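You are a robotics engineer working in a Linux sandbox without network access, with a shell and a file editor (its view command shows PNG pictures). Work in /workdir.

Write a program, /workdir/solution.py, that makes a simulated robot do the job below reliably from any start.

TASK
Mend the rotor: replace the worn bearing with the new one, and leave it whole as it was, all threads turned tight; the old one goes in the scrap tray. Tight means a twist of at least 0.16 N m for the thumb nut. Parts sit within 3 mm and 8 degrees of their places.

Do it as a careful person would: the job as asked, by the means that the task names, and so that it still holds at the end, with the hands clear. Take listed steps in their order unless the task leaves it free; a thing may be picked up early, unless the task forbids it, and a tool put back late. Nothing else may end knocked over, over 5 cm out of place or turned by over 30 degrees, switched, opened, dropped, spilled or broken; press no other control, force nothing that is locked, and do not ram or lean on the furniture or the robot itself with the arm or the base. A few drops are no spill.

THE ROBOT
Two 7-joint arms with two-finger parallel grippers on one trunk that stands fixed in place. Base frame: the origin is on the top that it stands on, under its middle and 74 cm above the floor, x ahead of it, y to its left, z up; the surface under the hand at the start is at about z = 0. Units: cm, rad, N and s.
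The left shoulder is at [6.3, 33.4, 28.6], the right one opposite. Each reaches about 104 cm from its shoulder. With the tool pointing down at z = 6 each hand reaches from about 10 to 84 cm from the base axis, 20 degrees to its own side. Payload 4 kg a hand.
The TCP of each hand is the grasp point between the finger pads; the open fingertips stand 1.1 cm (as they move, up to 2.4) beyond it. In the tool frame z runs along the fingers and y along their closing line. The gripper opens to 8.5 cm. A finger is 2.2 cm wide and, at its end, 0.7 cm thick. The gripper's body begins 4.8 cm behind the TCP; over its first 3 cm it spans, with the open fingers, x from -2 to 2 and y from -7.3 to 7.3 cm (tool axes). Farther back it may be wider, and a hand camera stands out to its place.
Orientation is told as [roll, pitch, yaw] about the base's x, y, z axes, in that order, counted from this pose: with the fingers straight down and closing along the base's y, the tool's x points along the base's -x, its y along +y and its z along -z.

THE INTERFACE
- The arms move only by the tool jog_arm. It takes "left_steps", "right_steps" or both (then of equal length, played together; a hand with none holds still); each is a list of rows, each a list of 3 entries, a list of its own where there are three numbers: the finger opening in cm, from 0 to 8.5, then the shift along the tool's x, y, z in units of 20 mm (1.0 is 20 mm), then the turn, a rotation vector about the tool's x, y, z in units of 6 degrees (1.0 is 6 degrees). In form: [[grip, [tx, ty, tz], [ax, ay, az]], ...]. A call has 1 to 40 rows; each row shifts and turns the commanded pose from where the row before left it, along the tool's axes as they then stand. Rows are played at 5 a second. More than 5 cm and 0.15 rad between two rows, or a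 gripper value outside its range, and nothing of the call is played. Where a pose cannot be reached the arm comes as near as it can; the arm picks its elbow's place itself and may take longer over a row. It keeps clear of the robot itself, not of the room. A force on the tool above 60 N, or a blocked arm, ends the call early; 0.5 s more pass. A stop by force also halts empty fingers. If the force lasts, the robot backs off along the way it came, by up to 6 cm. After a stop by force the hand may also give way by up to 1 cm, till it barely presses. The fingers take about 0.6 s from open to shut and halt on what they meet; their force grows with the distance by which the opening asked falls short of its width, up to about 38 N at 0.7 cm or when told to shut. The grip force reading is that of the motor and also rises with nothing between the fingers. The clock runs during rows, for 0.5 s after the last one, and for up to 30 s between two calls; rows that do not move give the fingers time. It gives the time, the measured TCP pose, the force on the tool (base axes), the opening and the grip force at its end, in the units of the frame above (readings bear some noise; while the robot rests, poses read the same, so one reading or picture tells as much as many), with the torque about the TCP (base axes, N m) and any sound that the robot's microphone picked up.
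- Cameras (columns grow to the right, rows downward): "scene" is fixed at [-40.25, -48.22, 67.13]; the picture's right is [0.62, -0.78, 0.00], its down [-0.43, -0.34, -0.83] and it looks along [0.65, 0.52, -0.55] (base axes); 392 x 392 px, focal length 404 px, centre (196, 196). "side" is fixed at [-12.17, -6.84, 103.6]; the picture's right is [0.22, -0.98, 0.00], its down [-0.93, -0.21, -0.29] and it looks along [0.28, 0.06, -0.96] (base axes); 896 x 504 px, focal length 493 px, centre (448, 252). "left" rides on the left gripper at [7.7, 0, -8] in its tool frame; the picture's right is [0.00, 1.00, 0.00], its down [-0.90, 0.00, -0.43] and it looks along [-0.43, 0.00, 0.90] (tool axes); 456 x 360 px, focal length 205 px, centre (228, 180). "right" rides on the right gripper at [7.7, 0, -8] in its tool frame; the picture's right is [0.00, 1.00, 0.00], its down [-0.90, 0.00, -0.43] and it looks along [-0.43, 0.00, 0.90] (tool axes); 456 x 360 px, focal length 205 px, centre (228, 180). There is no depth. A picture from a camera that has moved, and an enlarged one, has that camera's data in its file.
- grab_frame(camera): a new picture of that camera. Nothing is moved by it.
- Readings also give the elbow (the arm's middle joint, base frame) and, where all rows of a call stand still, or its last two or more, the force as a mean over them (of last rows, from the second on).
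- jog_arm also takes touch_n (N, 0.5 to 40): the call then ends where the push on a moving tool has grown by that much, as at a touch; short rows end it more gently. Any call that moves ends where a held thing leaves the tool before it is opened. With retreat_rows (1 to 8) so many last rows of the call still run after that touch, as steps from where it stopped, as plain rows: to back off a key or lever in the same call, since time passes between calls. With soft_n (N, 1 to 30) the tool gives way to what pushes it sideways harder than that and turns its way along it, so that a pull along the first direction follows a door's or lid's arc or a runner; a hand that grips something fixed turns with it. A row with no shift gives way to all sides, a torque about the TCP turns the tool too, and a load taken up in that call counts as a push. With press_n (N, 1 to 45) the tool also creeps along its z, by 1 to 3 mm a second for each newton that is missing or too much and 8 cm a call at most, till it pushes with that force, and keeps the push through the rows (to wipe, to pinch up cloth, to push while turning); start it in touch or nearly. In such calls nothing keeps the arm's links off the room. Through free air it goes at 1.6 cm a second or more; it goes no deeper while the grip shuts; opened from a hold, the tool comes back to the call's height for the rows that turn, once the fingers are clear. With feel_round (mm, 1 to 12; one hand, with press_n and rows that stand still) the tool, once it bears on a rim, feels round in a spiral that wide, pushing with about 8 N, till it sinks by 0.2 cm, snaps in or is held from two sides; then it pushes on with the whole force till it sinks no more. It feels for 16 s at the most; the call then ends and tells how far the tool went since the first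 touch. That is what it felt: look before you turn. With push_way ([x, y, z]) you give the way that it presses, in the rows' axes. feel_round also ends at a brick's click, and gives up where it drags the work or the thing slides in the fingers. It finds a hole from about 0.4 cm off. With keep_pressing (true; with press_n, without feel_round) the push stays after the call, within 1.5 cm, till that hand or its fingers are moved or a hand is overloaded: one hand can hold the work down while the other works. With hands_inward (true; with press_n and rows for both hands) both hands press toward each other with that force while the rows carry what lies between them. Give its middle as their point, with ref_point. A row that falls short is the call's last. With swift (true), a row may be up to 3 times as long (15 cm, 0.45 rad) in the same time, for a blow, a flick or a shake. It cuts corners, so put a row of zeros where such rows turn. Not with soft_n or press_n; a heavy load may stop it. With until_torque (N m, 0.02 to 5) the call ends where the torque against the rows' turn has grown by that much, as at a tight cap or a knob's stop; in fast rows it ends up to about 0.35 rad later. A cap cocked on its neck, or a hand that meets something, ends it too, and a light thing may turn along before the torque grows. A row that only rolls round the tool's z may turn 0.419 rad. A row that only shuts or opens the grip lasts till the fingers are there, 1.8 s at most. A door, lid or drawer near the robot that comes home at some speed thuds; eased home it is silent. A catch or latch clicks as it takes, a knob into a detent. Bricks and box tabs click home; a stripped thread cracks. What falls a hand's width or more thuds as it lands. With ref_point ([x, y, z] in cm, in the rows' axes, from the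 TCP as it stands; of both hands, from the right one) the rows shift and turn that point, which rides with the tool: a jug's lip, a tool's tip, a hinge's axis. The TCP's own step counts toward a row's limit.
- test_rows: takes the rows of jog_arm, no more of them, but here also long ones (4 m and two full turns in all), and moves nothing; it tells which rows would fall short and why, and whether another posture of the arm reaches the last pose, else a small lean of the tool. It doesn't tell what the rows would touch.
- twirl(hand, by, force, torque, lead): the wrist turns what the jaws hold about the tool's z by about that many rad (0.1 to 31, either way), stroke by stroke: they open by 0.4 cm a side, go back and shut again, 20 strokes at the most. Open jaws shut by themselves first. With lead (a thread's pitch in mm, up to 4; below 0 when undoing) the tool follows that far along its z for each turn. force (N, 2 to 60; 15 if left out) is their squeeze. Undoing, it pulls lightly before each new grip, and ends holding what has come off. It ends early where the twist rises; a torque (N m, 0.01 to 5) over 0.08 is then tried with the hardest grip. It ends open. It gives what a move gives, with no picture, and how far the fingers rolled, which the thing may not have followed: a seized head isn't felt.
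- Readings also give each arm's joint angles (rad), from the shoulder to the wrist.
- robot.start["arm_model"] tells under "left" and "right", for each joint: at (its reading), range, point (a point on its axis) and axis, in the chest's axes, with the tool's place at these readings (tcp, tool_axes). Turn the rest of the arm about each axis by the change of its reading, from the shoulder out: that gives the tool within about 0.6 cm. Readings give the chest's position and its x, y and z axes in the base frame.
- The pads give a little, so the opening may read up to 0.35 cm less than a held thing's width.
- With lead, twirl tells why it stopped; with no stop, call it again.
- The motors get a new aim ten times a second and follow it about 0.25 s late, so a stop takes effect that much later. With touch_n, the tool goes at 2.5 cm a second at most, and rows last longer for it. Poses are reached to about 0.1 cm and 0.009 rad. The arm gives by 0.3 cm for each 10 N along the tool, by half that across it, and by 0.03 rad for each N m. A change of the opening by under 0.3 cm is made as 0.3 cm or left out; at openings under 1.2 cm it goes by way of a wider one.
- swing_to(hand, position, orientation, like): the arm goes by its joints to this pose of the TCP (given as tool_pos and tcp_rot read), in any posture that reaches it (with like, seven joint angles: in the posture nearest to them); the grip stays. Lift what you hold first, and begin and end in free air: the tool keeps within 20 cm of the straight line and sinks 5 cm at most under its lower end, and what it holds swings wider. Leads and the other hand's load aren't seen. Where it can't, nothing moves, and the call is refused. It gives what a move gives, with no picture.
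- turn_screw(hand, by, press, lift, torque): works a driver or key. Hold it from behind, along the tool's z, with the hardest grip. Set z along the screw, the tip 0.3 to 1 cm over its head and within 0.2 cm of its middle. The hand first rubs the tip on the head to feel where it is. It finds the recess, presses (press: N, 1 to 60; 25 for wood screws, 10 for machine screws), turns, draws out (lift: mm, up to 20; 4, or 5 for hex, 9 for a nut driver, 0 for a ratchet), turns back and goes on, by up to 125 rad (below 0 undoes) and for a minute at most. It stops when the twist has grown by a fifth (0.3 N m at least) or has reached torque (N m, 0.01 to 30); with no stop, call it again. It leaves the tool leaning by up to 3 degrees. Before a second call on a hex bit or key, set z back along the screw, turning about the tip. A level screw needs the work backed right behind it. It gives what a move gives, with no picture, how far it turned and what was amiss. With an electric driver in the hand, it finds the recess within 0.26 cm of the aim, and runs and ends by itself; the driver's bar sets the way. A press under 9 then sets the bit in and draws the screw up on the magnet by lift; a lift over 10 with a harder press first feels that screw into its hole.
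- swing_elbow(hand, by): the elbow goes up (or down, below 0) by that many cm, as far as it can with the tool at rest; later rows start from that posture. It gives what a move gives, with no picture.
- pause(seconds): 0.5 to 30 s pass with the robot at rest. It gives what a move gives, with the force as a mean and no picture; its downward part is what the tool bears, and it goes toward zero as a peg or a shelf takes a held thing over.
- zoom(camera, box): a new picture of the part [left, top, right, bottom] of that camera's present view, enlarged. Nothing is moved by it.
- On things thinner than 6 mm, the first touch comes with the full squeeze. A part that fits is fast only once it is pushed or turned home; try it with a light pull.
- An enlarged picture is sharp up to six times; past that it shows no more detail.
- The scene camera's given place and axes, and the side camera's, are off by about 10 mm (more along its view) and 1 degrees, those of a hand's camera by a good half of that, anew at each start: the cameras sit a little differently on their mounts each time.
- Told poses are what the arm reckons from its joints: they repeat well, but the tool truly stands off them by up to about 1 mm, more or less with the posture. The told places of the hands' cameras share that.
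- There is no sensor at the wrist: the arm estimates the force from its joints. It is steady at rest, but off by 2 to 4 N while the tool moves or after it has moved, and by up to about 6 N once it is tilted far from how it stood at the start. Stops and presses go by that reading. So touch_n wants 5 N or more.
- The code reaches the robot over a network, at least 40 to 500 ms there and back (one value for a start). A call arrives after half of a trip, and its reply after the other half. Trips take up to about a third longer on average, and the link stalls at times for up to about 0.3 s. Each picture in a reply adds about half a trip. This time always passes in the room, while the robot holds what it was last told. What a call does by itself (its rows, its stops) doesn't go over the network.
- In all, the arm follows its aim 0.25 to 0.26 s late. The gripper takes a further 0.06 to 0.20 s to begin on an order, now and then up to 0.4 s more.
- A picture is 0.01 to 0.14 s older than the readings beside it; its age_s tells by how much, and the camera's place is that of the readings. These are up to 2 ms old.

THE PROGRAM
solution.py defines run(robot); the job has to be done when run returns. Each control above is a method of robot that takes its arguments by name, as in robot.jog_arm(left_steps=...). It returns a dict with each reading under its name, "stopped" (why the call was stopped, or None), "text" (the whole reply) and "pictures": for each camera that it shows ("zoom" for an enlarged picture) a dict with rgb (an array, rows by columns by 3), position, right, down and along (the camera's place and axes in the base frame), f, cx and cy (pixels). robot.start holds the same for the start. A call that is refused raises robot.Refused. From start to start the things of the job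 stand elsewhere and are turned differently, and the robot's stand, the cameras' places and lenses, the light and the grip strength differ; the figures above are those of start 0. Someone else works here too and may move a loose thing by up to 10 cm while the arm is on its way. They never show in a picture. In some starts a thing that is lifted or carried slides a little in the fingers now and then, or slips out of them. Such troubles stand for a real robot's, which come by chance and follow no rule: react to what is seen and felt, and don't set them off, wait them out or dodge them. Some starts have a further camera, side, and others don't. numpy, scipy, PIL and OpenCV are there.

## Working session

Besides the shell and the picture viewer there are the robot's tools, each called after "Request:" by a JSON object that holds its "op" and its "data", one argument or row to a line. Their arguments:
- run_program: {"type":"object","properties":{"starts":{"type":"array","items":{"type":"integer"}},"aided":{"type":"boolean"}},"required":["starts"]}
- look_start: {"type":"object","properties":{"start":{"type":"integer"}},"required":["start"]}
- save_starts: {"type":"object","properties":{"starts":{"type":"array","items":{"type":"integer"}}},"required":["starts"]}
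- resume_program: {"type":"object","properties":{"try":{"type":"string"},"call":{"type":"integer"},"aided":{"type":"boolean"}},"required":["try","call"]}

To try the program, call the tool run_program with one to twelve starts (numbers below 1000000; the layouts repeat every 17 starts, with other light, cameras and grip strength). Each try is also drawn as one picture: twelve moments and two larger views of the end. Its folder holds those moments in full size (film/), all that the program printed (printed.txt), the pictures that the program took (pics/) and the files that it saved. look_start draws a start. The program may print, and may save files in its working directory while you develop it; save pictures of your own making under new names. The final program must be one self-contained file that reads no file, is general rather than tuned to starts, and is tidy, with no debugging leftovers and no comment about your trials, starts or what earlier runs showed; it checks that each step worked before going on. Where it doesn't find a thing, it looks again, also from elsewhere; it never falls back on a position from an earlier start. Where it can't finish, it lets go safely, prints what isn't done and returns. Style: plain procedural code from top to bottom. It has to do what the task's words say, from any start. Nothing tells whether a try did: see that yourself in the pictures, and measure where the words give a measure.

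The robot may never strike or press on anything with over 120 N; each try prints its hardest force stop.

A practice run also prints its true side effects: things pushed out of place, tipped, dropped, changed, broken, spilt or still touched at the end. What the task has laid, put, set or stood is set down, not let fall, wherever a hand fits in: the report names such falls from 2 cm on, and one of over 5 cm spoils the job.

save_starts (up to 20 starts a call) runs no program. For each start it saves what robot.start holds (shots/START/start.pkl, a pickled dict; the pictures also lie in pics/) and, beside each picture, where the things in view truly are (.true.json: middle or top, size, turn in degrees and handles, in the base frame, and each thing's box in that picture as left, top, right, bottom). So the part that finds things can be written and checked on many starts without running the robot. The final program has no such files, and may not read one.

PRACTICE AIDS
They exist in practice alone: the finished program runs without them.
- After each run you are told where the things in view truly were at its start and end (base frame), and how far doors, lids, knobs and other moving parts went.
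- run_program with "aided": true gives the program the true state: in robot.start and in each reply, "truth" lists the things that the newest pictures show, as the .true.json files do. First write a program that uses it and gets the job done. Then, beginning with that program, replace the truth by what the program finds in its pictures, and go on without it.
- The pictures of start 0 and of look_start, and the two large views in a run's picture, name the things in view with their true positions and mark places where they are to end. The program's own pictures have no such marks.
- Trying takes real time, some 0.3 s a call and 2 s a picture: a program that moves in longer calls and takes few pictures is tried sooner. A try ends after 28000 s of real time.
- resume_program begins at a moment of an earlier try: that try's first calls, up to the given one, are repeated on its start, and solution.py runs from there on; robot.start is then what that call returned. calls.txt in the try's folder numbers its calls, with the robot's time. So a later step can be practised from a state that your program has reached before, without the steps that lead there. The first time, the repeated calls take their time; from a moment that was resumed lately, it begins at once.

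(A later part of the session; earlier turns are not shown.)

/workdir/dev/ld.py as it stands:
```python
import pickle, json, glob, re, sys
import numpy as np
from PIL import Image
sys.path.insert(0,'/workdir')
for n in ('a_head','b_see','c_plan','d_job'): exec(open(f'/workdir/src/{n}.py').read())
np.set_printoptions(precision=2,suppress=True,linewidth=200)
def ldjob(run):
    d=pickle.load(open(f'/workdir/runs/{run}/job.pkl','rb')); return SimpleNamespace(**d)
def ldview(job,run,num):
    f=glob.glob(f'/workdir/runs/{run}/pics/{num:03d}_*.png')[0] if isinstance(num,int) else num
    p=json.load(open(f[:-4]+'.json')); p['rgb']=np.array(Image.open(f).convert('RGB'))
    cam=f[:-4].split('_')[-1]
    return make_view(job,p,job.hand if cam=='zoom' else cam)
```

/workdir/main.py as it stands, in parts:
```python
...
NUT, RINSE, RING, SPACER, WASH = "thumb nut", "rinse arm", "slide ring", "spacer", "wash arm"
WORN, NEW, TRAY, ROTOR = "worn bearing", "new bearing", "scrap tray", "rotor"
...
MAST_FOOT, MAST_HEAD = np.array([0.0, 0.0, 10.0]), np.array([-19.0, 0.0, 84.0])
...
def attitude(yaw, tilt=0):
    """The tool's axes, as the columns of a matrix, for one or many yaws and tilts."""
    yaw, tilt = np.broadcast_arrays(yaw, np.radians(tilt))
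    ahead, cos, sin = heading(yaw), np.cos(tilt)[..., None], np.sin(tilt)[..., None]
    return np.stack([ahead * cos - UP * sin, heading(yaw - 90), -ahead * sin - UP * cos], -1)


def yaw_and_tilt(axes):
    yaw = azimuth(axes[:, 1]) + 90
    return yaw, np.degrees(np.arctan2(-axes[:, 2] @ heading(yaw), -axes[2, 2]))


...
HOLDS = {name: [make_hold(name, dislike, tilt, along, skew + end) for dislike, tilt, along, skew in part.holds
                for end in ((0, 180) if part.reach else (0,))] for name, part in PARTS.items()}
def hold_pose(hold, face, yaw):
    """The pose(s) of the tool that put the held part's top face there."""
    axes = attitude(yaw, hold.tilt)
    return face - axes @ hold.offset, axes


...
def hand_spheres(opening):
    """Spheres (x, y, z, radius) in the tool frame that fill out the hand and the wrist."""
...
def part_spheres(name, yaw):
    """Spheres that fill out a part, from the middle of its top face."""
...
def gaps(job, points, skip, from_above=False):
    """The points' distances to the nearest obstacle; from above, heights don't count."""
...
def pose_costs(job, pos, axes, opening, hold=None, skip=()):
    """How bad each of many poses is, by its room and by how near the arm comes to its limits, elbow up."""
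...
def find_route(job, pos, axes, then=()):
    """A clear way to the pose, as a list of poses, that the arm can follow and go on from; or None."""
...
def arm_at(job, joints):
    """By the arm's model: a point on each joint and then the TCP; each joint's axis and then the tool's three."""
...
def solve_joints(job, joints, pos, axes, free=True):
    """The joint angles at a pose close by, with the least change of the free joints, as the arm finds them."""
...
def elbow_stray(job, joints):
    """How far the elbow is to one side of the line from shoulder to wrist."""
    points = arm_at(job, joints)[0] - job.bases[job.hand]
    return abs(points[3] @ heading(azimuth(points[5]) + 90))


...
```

```bash
cd /workdir; for r in runs/016_*; do echo "== $r $(grep END $r/log.txt | sed 's/  */ /g') swings $(grep -c elbow $r/log.txt) tests-failed $(grep -c 'test:' $r/log.txt)"; grep "!!\|REFUSED\|find_again\|end mount -> False\|end pick -> False\|end scrap -> False\|start_nut -> False\|slide_on -> False" $r/log.txt | sed 's/  */ /g' | grep -v "at a touch\|as at a touch\|push on the tool\|twist\|torque" | cut -c1-210 | head -14; done
```

```text
== runs/016_start10  910.6 #499 END real 2604 cpu 25 swings 16 tests-failed 3
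== runs/016_start12 1126.8 #648 END real 3211 cpu 36 swings 16 tests-failed 6
 509.2 #316 !! jog_arm ['right hand out of reach, approached as far as the arm can: row 6 (row 6: joint 4, 6 at its end (1 is at the shoulder); short by 0.8 cm and 0.0 rad)']
 616.9 #378 end mount -> False 
 698.3 #419 end pick -> False 
 825.1 #501 end mount -> False 
== runs/016_start16  815.5 #561 END real 2470 cpu 27 swings 6 tests-failed 9
== runs/016_start2  715.2 #465 END real 2144 cpu 22 swings 13 tests-failed 0
 349.9 #243 !! jog_arm ['stopped in row 6 (left hand): the held thing left the tool; the commanded pose is now the measured one']
 349.9 #243 find_again()
== runs/016_start20  981.8 #608 END real 2956 cpu 27 swings 35 tests-failed 2
 667.9 #415 REFUSED swing_to it found no way there; nothing moved
 671.7 #418 REFUSED swing_to it found no way there; nothing moved
 677.1 #421 REFUSED swing_to it found no way there; nothing moved
 681.0 #424 REFUSED swing_to it found no way there; nothing moved
 684.9 #427 REFUSED swing_to it found no way there; nothing moved
 688.9 #430 REFUSED swing_to it found no way there; nothing moved
 692.9 #433 REFUSED swing_to it found no way there; nothing moved
 696.7 #436 REFUSED swing_to it found no way there; nothing moved
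 710.1 #446 REFUSED swing_to it found no way there; nothing moved
 714.1 #449 REFUSED swing_to it found no way there; nothing moved
 718.2 #452 REFUSED swing_to it found no way there; nothing moved
 722.1 #455 REFUSED swing_to it found no way there; nothing moved
 809.1 #493 !! jog_arm ['the left upper arm leant on something, up to 28 N']
 926.5 #565 end mount -> False 
== runs/016_start22  725.2 #452 END real 2158 cpu 21 swings 10 tests-failed 1
== runs/016_start24  804.2 #470 END real 2328 cpu 24 swings 12 tests-failed 0
== runs/016_start3 1350.7 #812 END real 4106 cpu 25 swings 45 tests-failed 7
 596.9 #383 REFUSED swing_to it found no way there; nothing moved
 600.5 #386 REFUSED swing_to it found no way there; nothing moved
 605.4 #389 REFUSED swing_to it found no way there; nothing moved
 609.0 #392 REFUSED swing_to it found no way there; nothing moved
 612.6 #395 REFUSED swing_to it found no way there; nothing moved
 616.1 #398 REFUSED swing_to it found no way there; nothing moved
 619.6 #401 REFUSED swing_to it found no way there; nothing moved
 623.4 #404 REFUSED swing_to it found no way there; nothing moved
 636.1 #414 REFUSED swing_to it found no way there; nothing moved
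 639.5 #417 REFUSED swing_to it found no way there; nothing moved
 643.0 #420 REFUSED swing_to it found no way there; nothing moved
 935.7 #585 REFUSED swing_to it found no way there; nothing moved
 939.2 #588 REFUSED swing_to it found no way there; nothing moved
 943.2 #591 REFUSED swing_to it found no way there; nothing moved
== runs/016_start6  946.6 #547 END real 2737 cpu 25 swings 9 tests-failed 0
 222.9 #164 !! jog_arm ['right hand out of reach, approached as far as the arm can: row 7 (row 7: the arm would meet the other arm; short by 2.9 cm and 0.035 rad)']
== runs/016_start9  757.9 #489 END real 2268 cpu 25 swings 6 tests-failed 0
```

```bash
cd /workdir; cut -c1-260 runs/016_start3/log.txt | sed 's/  */ /g' | sed -n '/choose_strokes/,$p' | grep "choose_sp\|choose_st\|elbow\|REFUSED\|carry(\|approach.*\(3\.[23]0\|99\|2\.00\))" | sed -n '/carry(thumb/,$p' | sed "s/\['hardest.*//; s/dp \[[^]]*\]//; s/approach(<hold/ap(/; s/<(24,)>, //; s/REFUSED.*/REFUSED/" | head -100
```

```text
 175.6 #147 carry(thumb nut, lay_aside)
 178.4 #150 ap( thumb nut t-40 a0 s0>, [ 10.48 -24.93 13.9 ], -140.57, [rotor], 2.00) -> -140.57 q=[ 1.08 0.67 -0.09 1.64 -0.89 0.85 1.93]
 520.2 #340 elbow [7.69, 2.78, 57.9] -> [16.51, 6.5, 59.51]  dt 3.9 [ 1.54 0.79 0.59 1.39 -0.81 0.43 0.49] [ 1.21 0.74 0. 1.37 0.23 0.34 -0.31] []
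 525.3 #342 elbow [5.2, -2.3, 51.5] -> [14.01, 0.31, 53.9]  dt 2.6 [ 1.61 0.99 0.68 1.01 0.13 1.03 -1.31] [ 1.35 0.93 0.02 0.99 0.74 1.16 -1.62] []
 528.9 #344 ap( thumb nut t-40 a0 s0>, [ 30.48 -16.93 1.7 ], [thumb nut], 3.30) -> 0.00 q=[ 1.58 0.87 0.14 1.66 0.91 0.78 -2.22]
 536.3 #348 carry(rinse arm, lay_aside)
 544.3 #352 elbow [24.89, 17.7, 62.9] -> [14.2, 14.21, 65.32]  dt 4.8 [ 0.71 0.63 -0.72 1.76 0.97 0.38 -0.68] [ 1.19 0.51 0.01 1.78 -0.4 0.26 0.53] []
 549.1 #354 elbow [25.7, 12.6, 59.68] -> [19.61, 9.7, 60.91]  dt 2.7 [ 0.82 0.75 -0.49 1.39 -0.25 0.82 1.28] [ 1.06 0.7 -0.05 1.39 -0.63 0.94 1.54] []
 551.9 #356 ap( rinse arm t-30 a0 s202>, [ 10.48 -24.93 12.1 ], [182.5], [rotor], 3.20) -> 182.50 q=[ 1.14 0.88 -0.18 1.12 -0.38 1.31 1.96]
 566.1 #364 elbow [13.51, -0.21, 53.29] -> [20.62, 3.5, 54.78]  dt 2.8 [ 1.37 0.93 0.6 0.97 -0.52 0.84 0.07] [ 1.13 0.9 -0. 0.95 0.15 0.8 -0.28] []
 567.4 #365 ap( rinse arm t-30 a0 s202>, [ 42.48 -36.93 2. ], [307.], [rinse arm], 3.30) -> 307.00 q=[ 1.14 1.04 0.03 1.08 0.16 0.5 -0.34]
 574.2 #369 carry(slide ring, lay_aside)
 580.8 #373 elbow [25.39, 15.4, 61.5] -> [18.09, 11.92, 62.92]  dt 3.8 [ 0.76 0.68 -0.52 1.56 0.13 0.4 0.37] [ 1.07 0.62 0. 1.57 -0.63 0.48 0.98] []
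 584.9 #375 elbow [20.01, 16.12, 64.49] -> [14.3, 14.31, 65.39]  dt 1.8 [ 0.91 0.56 -0.45 1.84 -0.76 0.4 1.5 ] [ 1.18 0.51 -0.05 1.84 -1.06 0.57 1.73] []
 585.8 #376 ap( slide ring t-40 a0 s0>, [ 10.48 -24.93 10.1 ], [rotor], 3.20) -> 240.00 q=[ 1.11 0.6 -0.15 1.89 -1.19 0.47 1.92]
 596.9 #383 REFUSED
 600.5 #386 REFUSED
 605.4 #389 REFUSED
 609.0 #392 REFUSED
 612.6 #395 REFUSED
 616.1 #398 REFUSED
 619.6 #401 REFUSED
 623.4 #404 REFUSED
 626.2 #406 ap( slide ring t-40 a0 s0>, [14.48 13.07 0.8 ], [slide ring], 3.30) -> 75.00 q=[ 1.55 0.76 0.08 2.03 -2.93 -1.02 0.19]
 633.3 #410 carry(spacer, lay_aside)
 636.1 #414 REFUSED
 639.5 #417 REFUSED
 643.0 #420 REFUSED
 659.1 #424 elbow [7.78, 13.69, 65.9] -> [2.8, 14.7, 66.32]  dt 12.6 [ 1.51 0.48 -0.33 1.71 -2.36 -1.39 0.83] [ 1.77 0.46 0.04 1.73 0.67 1.29 -2.2 ] []
 675.8 #428 elbow [14.89, 24.19, 68.8] -> [10.9, 22.91, 69.11]  dt 10.8 [ 0.83 0.31 -0.45 2.01 2.51 -0.28 -2.11] [ 1.17 0.27 -0.02 2.02 -0.98 0.38 1.35] []
 679.7 #431 ap( spacer t-40 a0 s0>, [ 10.48 -24.93 9.3 ], [rotor], 3.20) -> 240.00 q=[ 0.95 0.66 -0.37 1.9 -1.12 0.34 1.92]
 693.2 #438 elbow [8.4, 0.11, 54.71] -> [18.0, 4.7, 57.3]  dt 3.9 [ 1.52 0.89 0.71 1.24 -0.77 0.53 0.29] [ 1.19 0.82 0.02 1.22 0.31 0.44 -0.45] []
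 699.5 #440 elbow [3.5, 4.6, 59.6] -> [11.99, 6.89, 61.09]  dt 3.0 [ 1.68 0.73 0.57 1.5 0.37 0.65 -1.31] [ 1.36 0.69 0.02 1.48 0.87 0.82 -1.66] []
 701.6 #442 ap( spacer t-40 a0 s0>, [ 34.48 -20.93 2. ], [spacer], 3.30) -> 345.00 q=[ 1.52 0.86 0.2 1.7 1.11 0.55 -2.11]
 708.4 #446 carry(wash arm, lay_aside)
 713.2 #450 elbow [9.1, 10.91, 64.21] -> [4.5, 11.6, 64.8]  dt 1.7 [ 1.46 0.56 -0.34 1.55 0.55 0.93 -1.26] [ 1.67 0.53 -0.01 1.57 0.32 0.87 -1.08] []
 714.3 #451 ap( wash arm t-18 a3.6 s0>, [ 10.48 -24.93 7.3 ], [-45.], [rotor], 3.20) -> -45.00 q=[ 1.7 0.65 0.03 1.67 0.37 0.65 -1.17]
 727.1 #460 elbow [24.89, 18.49, 63.3] -> [17.31, 14.48, 64.61]  dt 2.3 [ 0.68 0.61 -0.56 1.54 0.18 0.81 0.53] [ 1.04 0.54 0.03 1.55 -0.3 0.84 0.91] []
 732.6 #462 elbow [8.6, 13.6, 65.78] -> [4.6, 14.4, 66.3]  dt 1.6 [ 1.47 0.49 -0.36 1.69 -0.15 0.85 1.19] [ 1.68 0.46 -0.06 1.7 -0.34 0.89 1.36] []
 734.0 #463 ap( wash arm t-18 a3.6 s0>, [-13.52 -14.93 2.6 ], [195.], [wash arm], 3.30) -> 195.00 q=[ 1.63 0.69 -0.12 1.84 -0.43 0.53 1.52]
 741.5 #467 carry(worn bearing, scrap)
 746.2 #471 ap( worn bearing t-40 a0 s0>, [ 10.48 -24.93 4.7 ], [rotor], 3.20) -> 240.00 q=[ 0.95 0.76 -0.4 1.91 -1.34 0.27 2.19]
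 760.3 #478 elbow [5.9, 2.51, 57.6] -> [14.71, 5.8, 59.39]  dt 3.8 [ 1.59 0.8 0.63 1.33 -0.77 0.49 0.42] [ 1.28 0.75 0.02 1.31 0.19 0.4 -0.29] []
 767.2 #480 elbow [-0.6, 17.5, 67.18] -> [8.12, 19.19, 68.29]  dt 4.1 [ 2.01 0.4 0.76 2. 0.38 0.26 -0.93] [ 1.46 0.34 0.02 1.99 1.08 0.46 -1.56] []
 774.2 #487 ap( worn bearing t-40 a0 s0>, [ 16.85 -10. 1.6 ], [], 3.30) -> 0.00 q=[ 1.76 0.8 -0.05 1.88 0.96 0.93 -2.58]
 784.4 #495 carry(new bearing, mount)
 789.3 #499 ap( new bearing t-40 a0 s0>, [ 33.18 -32.79 1.2 ], [new bearing], 3.20) -> 330.00 q=[ 1.44 0.96 0.07 1.42 1.09 0.54 -1.8 ]
 802.5 #508 elbow [30.09, 9.01, 53.3] -> [19.52, 5.09, 57.0]  dt 4.0 [ 0.81 0.95 -0.75 1.19 1.03 0.59 -0.6 ] [ 1.14 0.83 -0.01 1.2 -0.07 0.42 0.11] []
 806.8 #510 elbow [30.1, 8.9, 53.3] -> [23.29, 5.29, 55.08]  dt 2.7 [ 0.8 0.95 -0.52 1.06 -0.05 0.65 0.76] [ 1.03 0.89 0.01 1.07 -0.68 0.74 1.12] []
 810.9 #512 elbow [18.7, 15.72, 64.68] -> [14.42, 14.4, 65.41]  dt 1.5 [ 0.96 0.54 -0.35 1.84 -0.85 0.46 1.59] [ 1.18 0.51 -0.06 1.84 -1.06 0.56 1.74] []
 811.8 #513 ap( new bearing t-40 a0 s0>, [ 10.48 -24.93 4.7 ], [rotor], 99) -> 240.00 q=[ 1.18 0.51 -0.06 1.84 -1.06 0.56 1.74]
 823.7 #519 carry(wash arm, mount)
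 827.9 #523 ap( wash arm t-18 a3.6 s0>, [-13.53 -14.93 2.57], [195.05], [wash arm], 3.20) -> 195.05 q=[ 1.64 0.69 -0.11 1.83 -0.44 0.53 1.53]
 843.5 #535 elbow [8.91, 7.11, 61.61] -> [17.52, 12.2, 63.29]  dt 2.5 [ 1.49 0.66 0.66 1.47 -0.5 0.85 0.24] [ 1.09 0.6 -0.01 1.44 0.07 0.79 -0.18] []
 848.1 #537 ap( wash arm t-18 a3.6 s0>, [ 10.48 -24.93 7.3 ], [-45.], [rotor], 99) -> -45.00 q=[ 1.77 0.54 0.15 1.57 0.22 0.85 -0.99]
 858.9 #543 carry(spacer, mount)
 864.1 #547 elbow [2.92, 6.99, 61.59] -> [10.7, 8.78, 62.7]  dt 2.1 [ 1.71 0.66 0.52 1.62 0.5 0.64 -1.45] [ 1.4 0.62 0.01 1.61 0.93 0.81 -1.76] []
 865.4 #548 ap( spacer t-40 a0 s0>, [ 34.57 -20.93 2.06], [spacer], 3.20) -> 345.00 q=[ 1.49 0.86 0.15 1.7 1.12 0.57 -2.11]
 878.8 #557 elbow [27.99, 9.5, 55.71] -> [19.6, 6.11, 57.89]  dt 3.6 [ 0.84 0.88 -0.59 1.25 0.79 0.49 -0.44] [ 1.12 0.8 -0.02 1.25 -0.14 0.4 0.22] []
 882.8 #559 elbow [29.29, 9.1, 54.23] -> [22.5, 5.79, 56.1]  dt 2.6 [ 0.82 0.92 -0.51 1.11 -0.1 0.64 0.81] [ 1.04 0.86 -0.01 1.14 -0.7 0.72 1.17] []
 886.7 #561 elbow [18.41, 15.7, 64.9] -> [14.4, 14.4, 65.41]  dt 1.5 [ 0.98 0.54 -0.34 1.84 -0.87 0.46 1.59] [ 1.18 0.51 -0.06 1.85 -1.07 0.56 1.75] []
 887.5 #562 ap( spacer t-40 a0 s0>, [ 10.48 -24.93 9.3 ], [rotor], 99) -> 240.00 q=[ 1.17 0.51 -0.06 1.85 -1.07 0.56 1.75]
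 896.9 #568 carry(slide ring, mount)
 913.3 #573 elbow [0.8, 24.6, 69.53] -> [8.4, 25.19, 69.91]  dt 11.6 [ 2.2 0.23 0.79 2.16 -2.54 -0.21 2.15] [ 1.35 0.2 -0.22 2.13 1.14 0.4 -1.5 ] []
 921.0 #576 ap( slide ring t-40 a0 s0>, [14.46 13.02 0.69], [slide ring], 3.20) -> 75.00 q=[ 1.69 0.78 0.29 2.03 0.07 1.01 -2.79]
 935.7 #585 REFUSED
 939.2 #588 REFUSED
 943.2 #591 REFUSED
 945.2 #593 ap( slide ring t-40 a0 s0>, [ 10.48 -24.93 10.1 ], [rotor], 99) -> 240.00 q=[ 0.81 0.58 -0.58 1.83 2.57 -0.37 -1.79]
 954.1 #599 carry(rinse arm, mount)
 970.0 #604 elbow [18.5, 14.68, 64.41] -> [14.79, 13.19, 64.6]  dt 12.3 [ 1. 0.56 -0.26 1.55 2.64 -0.56 -2.12] [ 1.18 0.54 0.02 1.55 -0.73 0.64 1.19] []
 976.3 #607 elbow [12.9, -0.69, 52.81] -> [20.5, 3.39, 54.8]  dt 3.0 [ 1.39 0.95 0.66 0.97 -0.59 0.85 0.11] [ 1.13 0.9 0. 0.94 0.14 0.79 -0.28] []
 977.7 #608 ap( rinse arm t-30 a0 s202>, [ 42.55 -37.01 2.04], [-52.8], [rinse arm], 3.20) -> -52.80 q=[ 1.15 1.05 0.03 1.08 0.16 0.51 -0.33]
 989.5 #618 elbow [29.1, 12.4, 57.08] -> [22.5, 8.69, 58.81]  dt 2.4 [ 0.75 0.83 -0.54 1.2 0.1 0.76 0.63] [ 0.99 0.77 -0.03 1.2 -0.44 0.81 0.97] []
 995.4 #620 elbow [22.51, 5.6, 55.92] -> [17.88, 4.0, 56.69]  dt 1.7 [ 1.05 0.87 -0.4 1.07 -0.21 1.34 1.83] [ 1.2 0.84 -0.06 1.07 -0.46 1.42 1.97] []
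 996.2 #621 ap( rinse arm t-30 a0 s202>, [ 10.48 -24.93 12.1 ], [182.5], [rotor], 99) -> 182.50 q=[ 1.2 0.84 -0.06 1.07 -0.46 1.42 1.97]
1005.2 #627 carry(thumb nut, start_nut)
1013.9 #631 elbow [4.8, 10.9, 64.39] -> [12.78, 13.9, 65.49]  dt 4.5 [ 1.66 0.55 0.59 1.82 -0.79 0.28 0.55] [ 1.26 0.5 0.01 1.8 0.42 0.23 -0.55] []
1017.8 #633 elbow [1.59, 9.71, 63.39] -> [10.41, 11.69, 64.59]  dt 2.4 [ 1.78 0.59 0.59 1.77 0.39 0.41 -1.14] [ 1.39 0.54 0.01 1.74 0.95 0.6 -1.58] []
1020.5 #635 ap( thumb nut t-40 a0 s0>, [ 30.38 -17.1 1.73], [thumb nut], 3.20) -> 0.00 q=[ 1.61 0.88 0.17 1.67 0.89 0.76 -2.21]
1034.3 #643 elbow [24.71, 9.38, 58.02] -> [17.11, 6.8, 59.6]  dt 3.3 [ 0.92 0.8 -0.49 1.36 0.79 0.42 -0.56] [ 1.19 0.74 0. 1.38 -0.09 0.32 0.11] []
1038.9 #645 elbow [28.12, 9.89, 55.92] -> [20.09, 6.4, 57.99]  dt 3.0 [ 0.83 0.87 -0.55 1.24 -0.03 0.54 0.72] [ 1.1 0.8 0.02 1.26 -0.76 0.64 1.19] []
1041.7 #647 ap( thumb nut t-40 a0 s0>, [ 10.48 -24.93 13.9 ], -105.57, [rotor], 99) -> -105.57 q=[ 1.07 0.47 -0.32 1.95 -1. 0.22 1.46]
```

```bash
cd /workdir; cat > /tmp/r.py <<'E'
exec(open('/workdir/dev/ld.py').read())
job=ldjob('016_start20'); st=pickle.load(open('shots/20/start.pkl','rb'))
job.robot=SimpleNamespace(start=st); job.places={k:v for k,v in job.places.items() if k==TRAY}; job.places.update({k:v for k,v in job.spots.items() if k!=WASH})
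hold=[h for h in HOLDS[WASH] if h.tilt==15 and h.skew==180][0]; job.held=hold
job.pos=np.array([-12.98,-17.6,19.5]); job.axes=attitude(314.83,15); q=np.array([1.78,0.73,-0.05,1.18,-0.19,1.37,-0.98]); job.reply['left_joint angles']=q
in_reach=lambda *a: True
pos,axes=hold_pose(hold,job.seats[WASH].face,134.5); pos[2]=19.5
route=find_route(job,pos,axes)
mast=np.linspace(MAST_FOOT,MAST_HEAD,80)
for i,(p,a) in enumerate(route,1):
    q=solve_joints(job,q,p,a); P=arm_at(job,q)[0]
    load=part_spheres(WASH,-hold.skew); L=p+(hold.offset+load[:,:3]@attitude(0,hold.tilt))@a.T
    g=gaps(job,L,[])-load[:,3]; hs=hand_spheres(3.3); gh=gaps(job,p+hs[:,:3]@a.T,[])-hs[:,3]
    fore=np.linspace(P[3],P[5],10); 
    print(i,p.round(1),np.round(yaw_and_tilt(a)),'load',g.min().round(1),L[g.argmin()].round(),'hand',gh.min().round(1),'fore',(np.linalg.norm(fore[:,None]-mast,axis=-1).min()-6.4).round(1),'stray',elbow_stray(job,q).round(),q,pose_costs(job,p[None],a[None],3.3,hold).round(1))
E
python3 /tmp/r.py; sed -n '/carry(wash arm, lay/,/carry(worn/p' runs/016_start20/log.txt | grep "813.6" | cut -c200-500
```

```text
1 [-11.7 -17.6  19.5] [-53.  15.] load 6.7 [ -5. -26.  18.] hand 5.8 fore 4.8 stray 2.0 [ 1.76  0.75 -0.07  1.15 -0.15  1.41 -0.85] [0.]
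2 [-10.5 -17.6  19.5] [-61.  15.] load 6.2 [ -5. -27.  18.] hand 4.9 fore 5.3 stray 2.0 [ 1.74  0.77 -0.1   1.12 -0.11  1.45 -0.73] [0.]
3 [ -9.3 -17.6  19.5] [-69.  15.] load 6.0 [ -5. -27.  18.] hand 4.2 fore 5.7 stray 2.0 [ 1.72  0.78 -0.12  1.1  -0.07  1.48 -0.61] [0.]
4 [ -8.1 -17.6  19.5] [-76.  15.] load 6.0 [-12.   0.  18.] hand 3.7 fore 6.0 stray 2.0 [ 1.71  0.79 -0.14  1.08 -0.02  1.51 -0.48] [0.2]
5 [ -6.8 -17.6  19.5] [-84.  15.] load 3.3 [-8. -2. 18.] hand 3.4 fore 6.3 stray 3.0 [ 1.7   0.79 -0.16  1.08  0.02  1.53 -0.36] [0.8]
6 [ -5.5 -17.7  19.5] [268.  15.] load -0.4 [-5.  1. 18.] hand 3.1 fore 6.6 stray 3.0 [ 1.69  0.79 -0.18  1.07  0.07  1.54 -0.23] [55.1]
7 [ -3.8 -17.8  19.5] [260.  15.] load -1.9 [-1.  0. 18.] hand 2.7 fore 7.2 stray 3.0 [ 1.67  0.79 -0.19  1.08  0.12  1.54 -0.1 ] [60.4]
8 [ -2.1 -17.9  19.5] [252.  15.] load 2.0 [ 3. -0. 18.] hand 2.4 fore 7.7 stray 4.0 [ 1.65  0.79 -0.21  1.09  0.17  1.54  0.03] [3.5]
9 [ -0.5 -18.   19.5] [245.  15.] load 5.5 [ -5. -28.  18.] hand 2.2 fore 8.2 stray 4.0 [ 1.63  0.78 -0.23  1.11  0.21  1.53  0.16] [4.]
10 [  1.1 -18.2  19.5] [237.  15.] load 5.5 [ -5. -27.  18.] hand 2.1 fore 8.6 stray 4.0 [ 1.61  0.77 -0.25  1.13  0.26  1.51  0.29] [4.5]
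11 [  2.6 -18.3  19.5] [229.  15.] load 5.5 [ -3. -24.  18.] hand 2.2 fore 9.1 stray 4.0 [ 1.58  0.76 -0.28  1.16  0.31  1.49  0.41] [4.7]
12 [  3.9 -18.4  19.5] [221.  15.] load 5.6 [ -2. -24.  18.] hand 2.2 fore 9.6 stray 5.0 [ 1.56  0.74 -0.3   1.19  0.35  1.46  0.54] [4.6]
13 [  5.1 -18.6  19.5] [214.  15.] load 5.8 [ -1. -23.  18.] hand 2.4 fore 10.0 stray 5.0 [ 1.54  0.73 -0.32  1.23  0.4   1.42  0.65] [4.]
14 [  6.  -18.7  19.5] [206.  15.] load 5.8 [ 10. -17.  18.] hand 2.7 fore 10.2 stray 6.0 [ 1.52  0.71 -0.35  1.27  0.43  1.39  0.77] [3.2]
15 [  6.6 -18.8  19.5] [198.  15.] load 5.2 [ 10. -18.  18.] hand 2.9 fore 10.3 stray 6.0 [ 1.5   0.7  -0.37  1.3   0.47  1.35  0.88] [2.3]
16 [  7.1 -18.9  19.5] [190.  15.] load 4.7 [ 11. -18.  18.] hand 2.9 fore 10.5 stray 6.0 [ 1.47  0.68 -0.4   1.34  0.51  1.31  0.99] [1.6]
17 [  7.7 -19.1  19.5] [182.  15.] load 4.2 [ 12. -19.  18.] hand 2.9 fore 10.6 stray 7.0 [ 1.44  0.66 -0.43  1.38  0.54  1.26  1.1 ] [0.9]
18 [  8.3 -19.2  19.5] [175.  15.] load 3.9 [ 12. -20.  18.] hand 2.9 fore 10.9 stray 7.0 [ 1.41  0.65 -0.46  1.43  0.57  1.22  1.22] [0.2]
19 [  8.9 -19.3  19.5] [167.  15.] load 3.5 [ 13. -20.  18.] hand 3.1 fore 11.2 stray 8.0 [ 1.37  0.63 -0.49  1.46  0.6   1.17  1.34] [0.]
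20 [  9.5 -19.5  19.5] [159.  15.] load 3.3 [ 13. -21.  18.] hand 3.3 fore 11.6 stray 8.0 [ 1.33  0.62 -0.53  1.5   0.62  1.13  1.46] [0.]
21 [ 10.1 -19.6  19.5] [151.  15.] load 3.1 [ 14. -21.  18.] hand 3.5 fore 12.2 stray 9.0 [ 1.28  0.61 -0.57  1.53  0.64  1.08  1.59] [0.]
22 [ 10.6 -19.7  19.5] [143.  15.] load 3.0 [ 14. -22.  18.] hand 3.8 fore 12.8 stray 9.0 [ 1.23  0.6  -0.6   1.56  0.66  1.04  1.72] [0.]
23 [ 11.2 -19.8  19.5] [136.  15.] load 2.9 [ 14. -23.  18.] hand 4.0 fore 13.6 stray 10.0 [ 1.17  0.59 -0.65  1.59  0.67  1.    1.86] [0.]
24 [ 14.7 -20.6  19.5] [134.  15.] load 5.1 [ 17. -23.  18.] hand 4.4 fore 16.5 stray 10.0 [ 1.1   0.61 -0.65  1.56  0.67  0.99  1.95] [0.]
25 [ 15.6 -21.8  19.5] [134.  15.] load 5.2 [ 14. -20.  18.] hand 3.9 fore 17.7 stray 10.0 [ 1.1   0.64 -0.65  1.52  0.67  1.01  1.98] [0.]
26 [ 11.6 -22.1  19.5] [134.  15.] load 2.7 [ 14. -25.  18.] hand 2.1 fore 14.8 stray 10.0 [ 1.18  0.64 -0.64  1.51  0.68  1.03  1.9 ] [0.6]
27 [  7.6 -22.1  19.5] [134.  15.] load 1.4 [ 10. -25.  18.] hand 2.0 fore 12.0 stray 10.0 [ 1.27  0.64 -0.64  1.5   0.68  1.05  1.82] [1.4]
t upper arm leant on something, up to 36 N']
```

```bash
cd /workdir; wc -l src/*.py; cat build.sh; cat src/a_head.py
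```

```text
  131 src/a_head.py
  237 src/b_see.py
  406 src/c_plan.py
  654 src/d_job.py
 1428 total
#!/bin/bash
cd /workdir; cat src/a_head.py src/b_see.py src/c_plan.py src/d_job.py > main.py
if [ "$1" = final ]; then cp main.py solution.py; else cat main.py dev/tail.py "$@" > solution.py; fi
python3 -m pyflakes main.py 2>/dev/null; python3 -c "import ast;ast.parse(open('solution.py').read())"; wc -l main.py
"""Mend the spray rotor: take it apart, swap the worn bearing for the new one and build it up again.

One hand does the work while the other arm stands tall out of the way. Lengths are in cm, angles in degrees.
A part's place is the middle of its top face. The hand's yaw is the direction in which its camera stands out,
and its tilt is how far it leans that way.
"""
from contextlib import suppress
from types import SimpleNamespace

import cv2
import numpy as np
from scipy import ndimage, optimize, signal, spatial
from scipy.spatial.transform import Rotation, Slerp

NUT, RINSE, RING, SPACER, WASH = "thumb nut", "rinse arm", "slide ring", "spacer", "wash arm"
WORN, NEW, TRAY, ROTOR = "worn bearing", "new bearing", "scrap tray", "rotor"
STACK = [NUT, RINSE, RING, SPACER, WASH]

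# Ways to hold a part: (dislike, tilt of the hand, how far the hub is from the pads toward the camera,
# yaw of the hand against a spray arm).
ROUND_HOLDS = [(0, 0, 0, 0), (2, -30, 0, 0), (3, -40, 0, 0)]
RINSE_HOLDS = [(0, 0, 0, 0), (1.5, 0, 0, 22), (1.5, 0, 0, -22), (2, -30, 0, 0), (3, -30, 0, 22), (3, -30, 0, -22),
               (4, -40, 0, 22), (4, -40, 0, -22), (5, -30, 3.5, 0), (6, -40, 3.5, 0)]
WASH_HOLDS = [(0, 0, 3.8, 0), (1.5, 0, 4.8, 0), (2, 0, -3.8, 0), (1, -18, 3.6, 0), (3, 15, -3.6, 0), (3, -30, 0, 0),
              (4, -40, 0, 0), (5, -25, 3.4, 0), (7, -40, 3.6, 0)]

# top: height of the top face on the spindle; rims: radii of the two edges on that face; bite: how far below it
# the fingertips go; reach and girth: half the length and width of a spray arm.
PARTS = {
    name: SimpleNamespace(top=top, height=height, radius=radius, rims=np.array(rims), bite=bite, reach=reach,
                          girth=girth, colour=colour, holds=holds)
    for name, top, height, radius, rims, bite, reach, girth, colour, holds in [
        (NUT, 13.9, 1.7, 1.7, (1.65, 0.6), 1.4, 0, 0, "green", ROUND_HOLDS),
        (RINSE, 12.1, 2.0, 1.7, (1.67, 0.92), 1.55, 13.5, 0.7, None, RINSE_HOLDS),
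        (RING, 10.1, 0.8, 2.0, (1.97, 0.89), 0.68, 0, 0, None, ROUND_HOLDS),
        (SPACER, 9.3, 2.0, 1.35, (1.31, 0.9), 1.4, 0, 0, None, ROUND_HOLDS),
        (WASH, 7.3, 2.6, 2.4, (2.35, 0.92), 2.15, 15.8, 1.65, None, WASH_HOLDS),
        (WORN, 4.7, 1.2, 2.1, (2.08, 0.9), 1.08, 0, 0, "brown", ROUND_HOLDS),
        (NEW, 4.7, 1.2, 2.1, (2.08, 0.9), 1.08, 0, 0, "blue", ROUND_HOLDS)]}
SPINDLE_TOP = 13.9
ROTOR_SHAPE = [(4.5, 0.5), (3, 3.5), (0.8, SPINDLE_TOP)]  # radius and height of foot, housing and spindle
PITCH = 0.15
TRAY_HALF, TRAY_FLOOR, TRAY_RIM = np.array([6.0, 4.5]), 0.4, 2.6
HUES = {"green": (110, 170), "blue": (200, 245), "red": (-18, 14), "brown": (14, 48)}

TRAVEL_HEIGHT = 19.5  # of the TCP: whatever it carries clears the spindle
FINGER_GAP = 1.3  # how much wider than a part the fingers open
UPPER_ARM, FOREARM, HAND_LENGTH, SHOULDER_HEIGHT = 42.1, 31.4, 30.95, 28.6
MAST_FOOT, MAST_HEAD = np.array([0.0, 0.0, 10.0]), np.array([-19.0, 0.0, 84.0])
MAST_BAR = np.array([[-9.3, 0, 9.5], [4.3, 0, 9.5]])
MAP_HALF, MAP_STEP = 60, 0.5
ALL_YAWS = np.arange(0.0, 360, 15)
UNFIT = 50  # the cost from which a pose is out of the question
DETOUR = 12  # the cost of laying a part down to take it another way
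UP = np.array([0.0, 0.0, 1.0])


class Stuck(Exception):
    """The job cannot go on."""


class OutOfReach(Stuck):
    """A part can't be seen or can't be got at."""


class Slipped(Exception):
    """The held part has left the fingers."""


# ---------------------------------------------------------------- geometry

def heading(yaw):
    """The level unit vector(s) of that yaw."""
    angle = np.radians(yaw)
    return np.stack([np.cos(angle), np.sin(angle), np.zeros_like(angle)], -1)


def azimuth(vector):
    return np.degrees(np.arctan2(vector[..., 1], vector[..., 0]))


def wrapped(angle, period=360):
    return (angle + period / 2) % period - period / 2


def attitude(yaw, tilt=0):
    """The tool's axes, as the columns of a matrix, for one or many yaws and tilts."""
    yaw, tilt = np.broadcast_arrays(yaw, np.radians(tilt))
    ahead, cos, sin = heading(yaw), np.cos(tilt)[..., None], np.sin(tilt)[..., None]
    return np.stack([ahead * cos - UP * sin, heading(yaw - 90), -ahead * sin - UP * cos], -1)


def yaw_and_tilt(axes):
    yaw = azimuth(axes[:, 1]) + 90
    return yaw, np.degrees(np.arctan2(-axes[:, 2] @ heading(yaw), -axes[2, 2]))


def at_height(point, height):
    return np.array([point[0], point[1], height], float)


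def fingertip(opening):
    """How far the fingertips stand beyond the TCP."""
    return 5.715 * np.sqrt(1 - (opening / 11.43 - 0.103) ** 2) - 3.285


def make_hold(name, dislike, tilt, along, skew):
    """A way to hold a part, with the part's place in the tool frame."""
    part = PARTS[name]
    width = 2 * (part.girth if along else part.radius)
    axes, sine = attitude(0, tilt), np.sin(np.radians(tilt))
    tcp = np.array([-sine, 0, 1.1 * abs(sine) - part.bite]) - fingertip(width) * axes[:, 2]
    return SimpleNamespace(name=name, dislike=dislike, tilt=tilt, along=along, skew=skew, width=width,
                           offset=axes.T @ (np.array([along, 0, 0]) - tcp))


HOLDS = {name: [make_hold(name, dislike, tilt, along, skew + end) for dislike, tilt, along, skew in part.holds
                for end in ((0, 180) if part.reach else (0,))] for name, part in PARTS.items()}


def hold_pose(hold, face, yaw):
    """The pose(s) of the tool that put the held part's top face there."""
    axes = attitude(yaw, hold.tilt)
    return face - axes @ hold.offset, axes


def supposing(job, **changes):
    """The job as it would stand with these changes."""
    return SimpleNamespace(**{**vars(job), **changes})
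```

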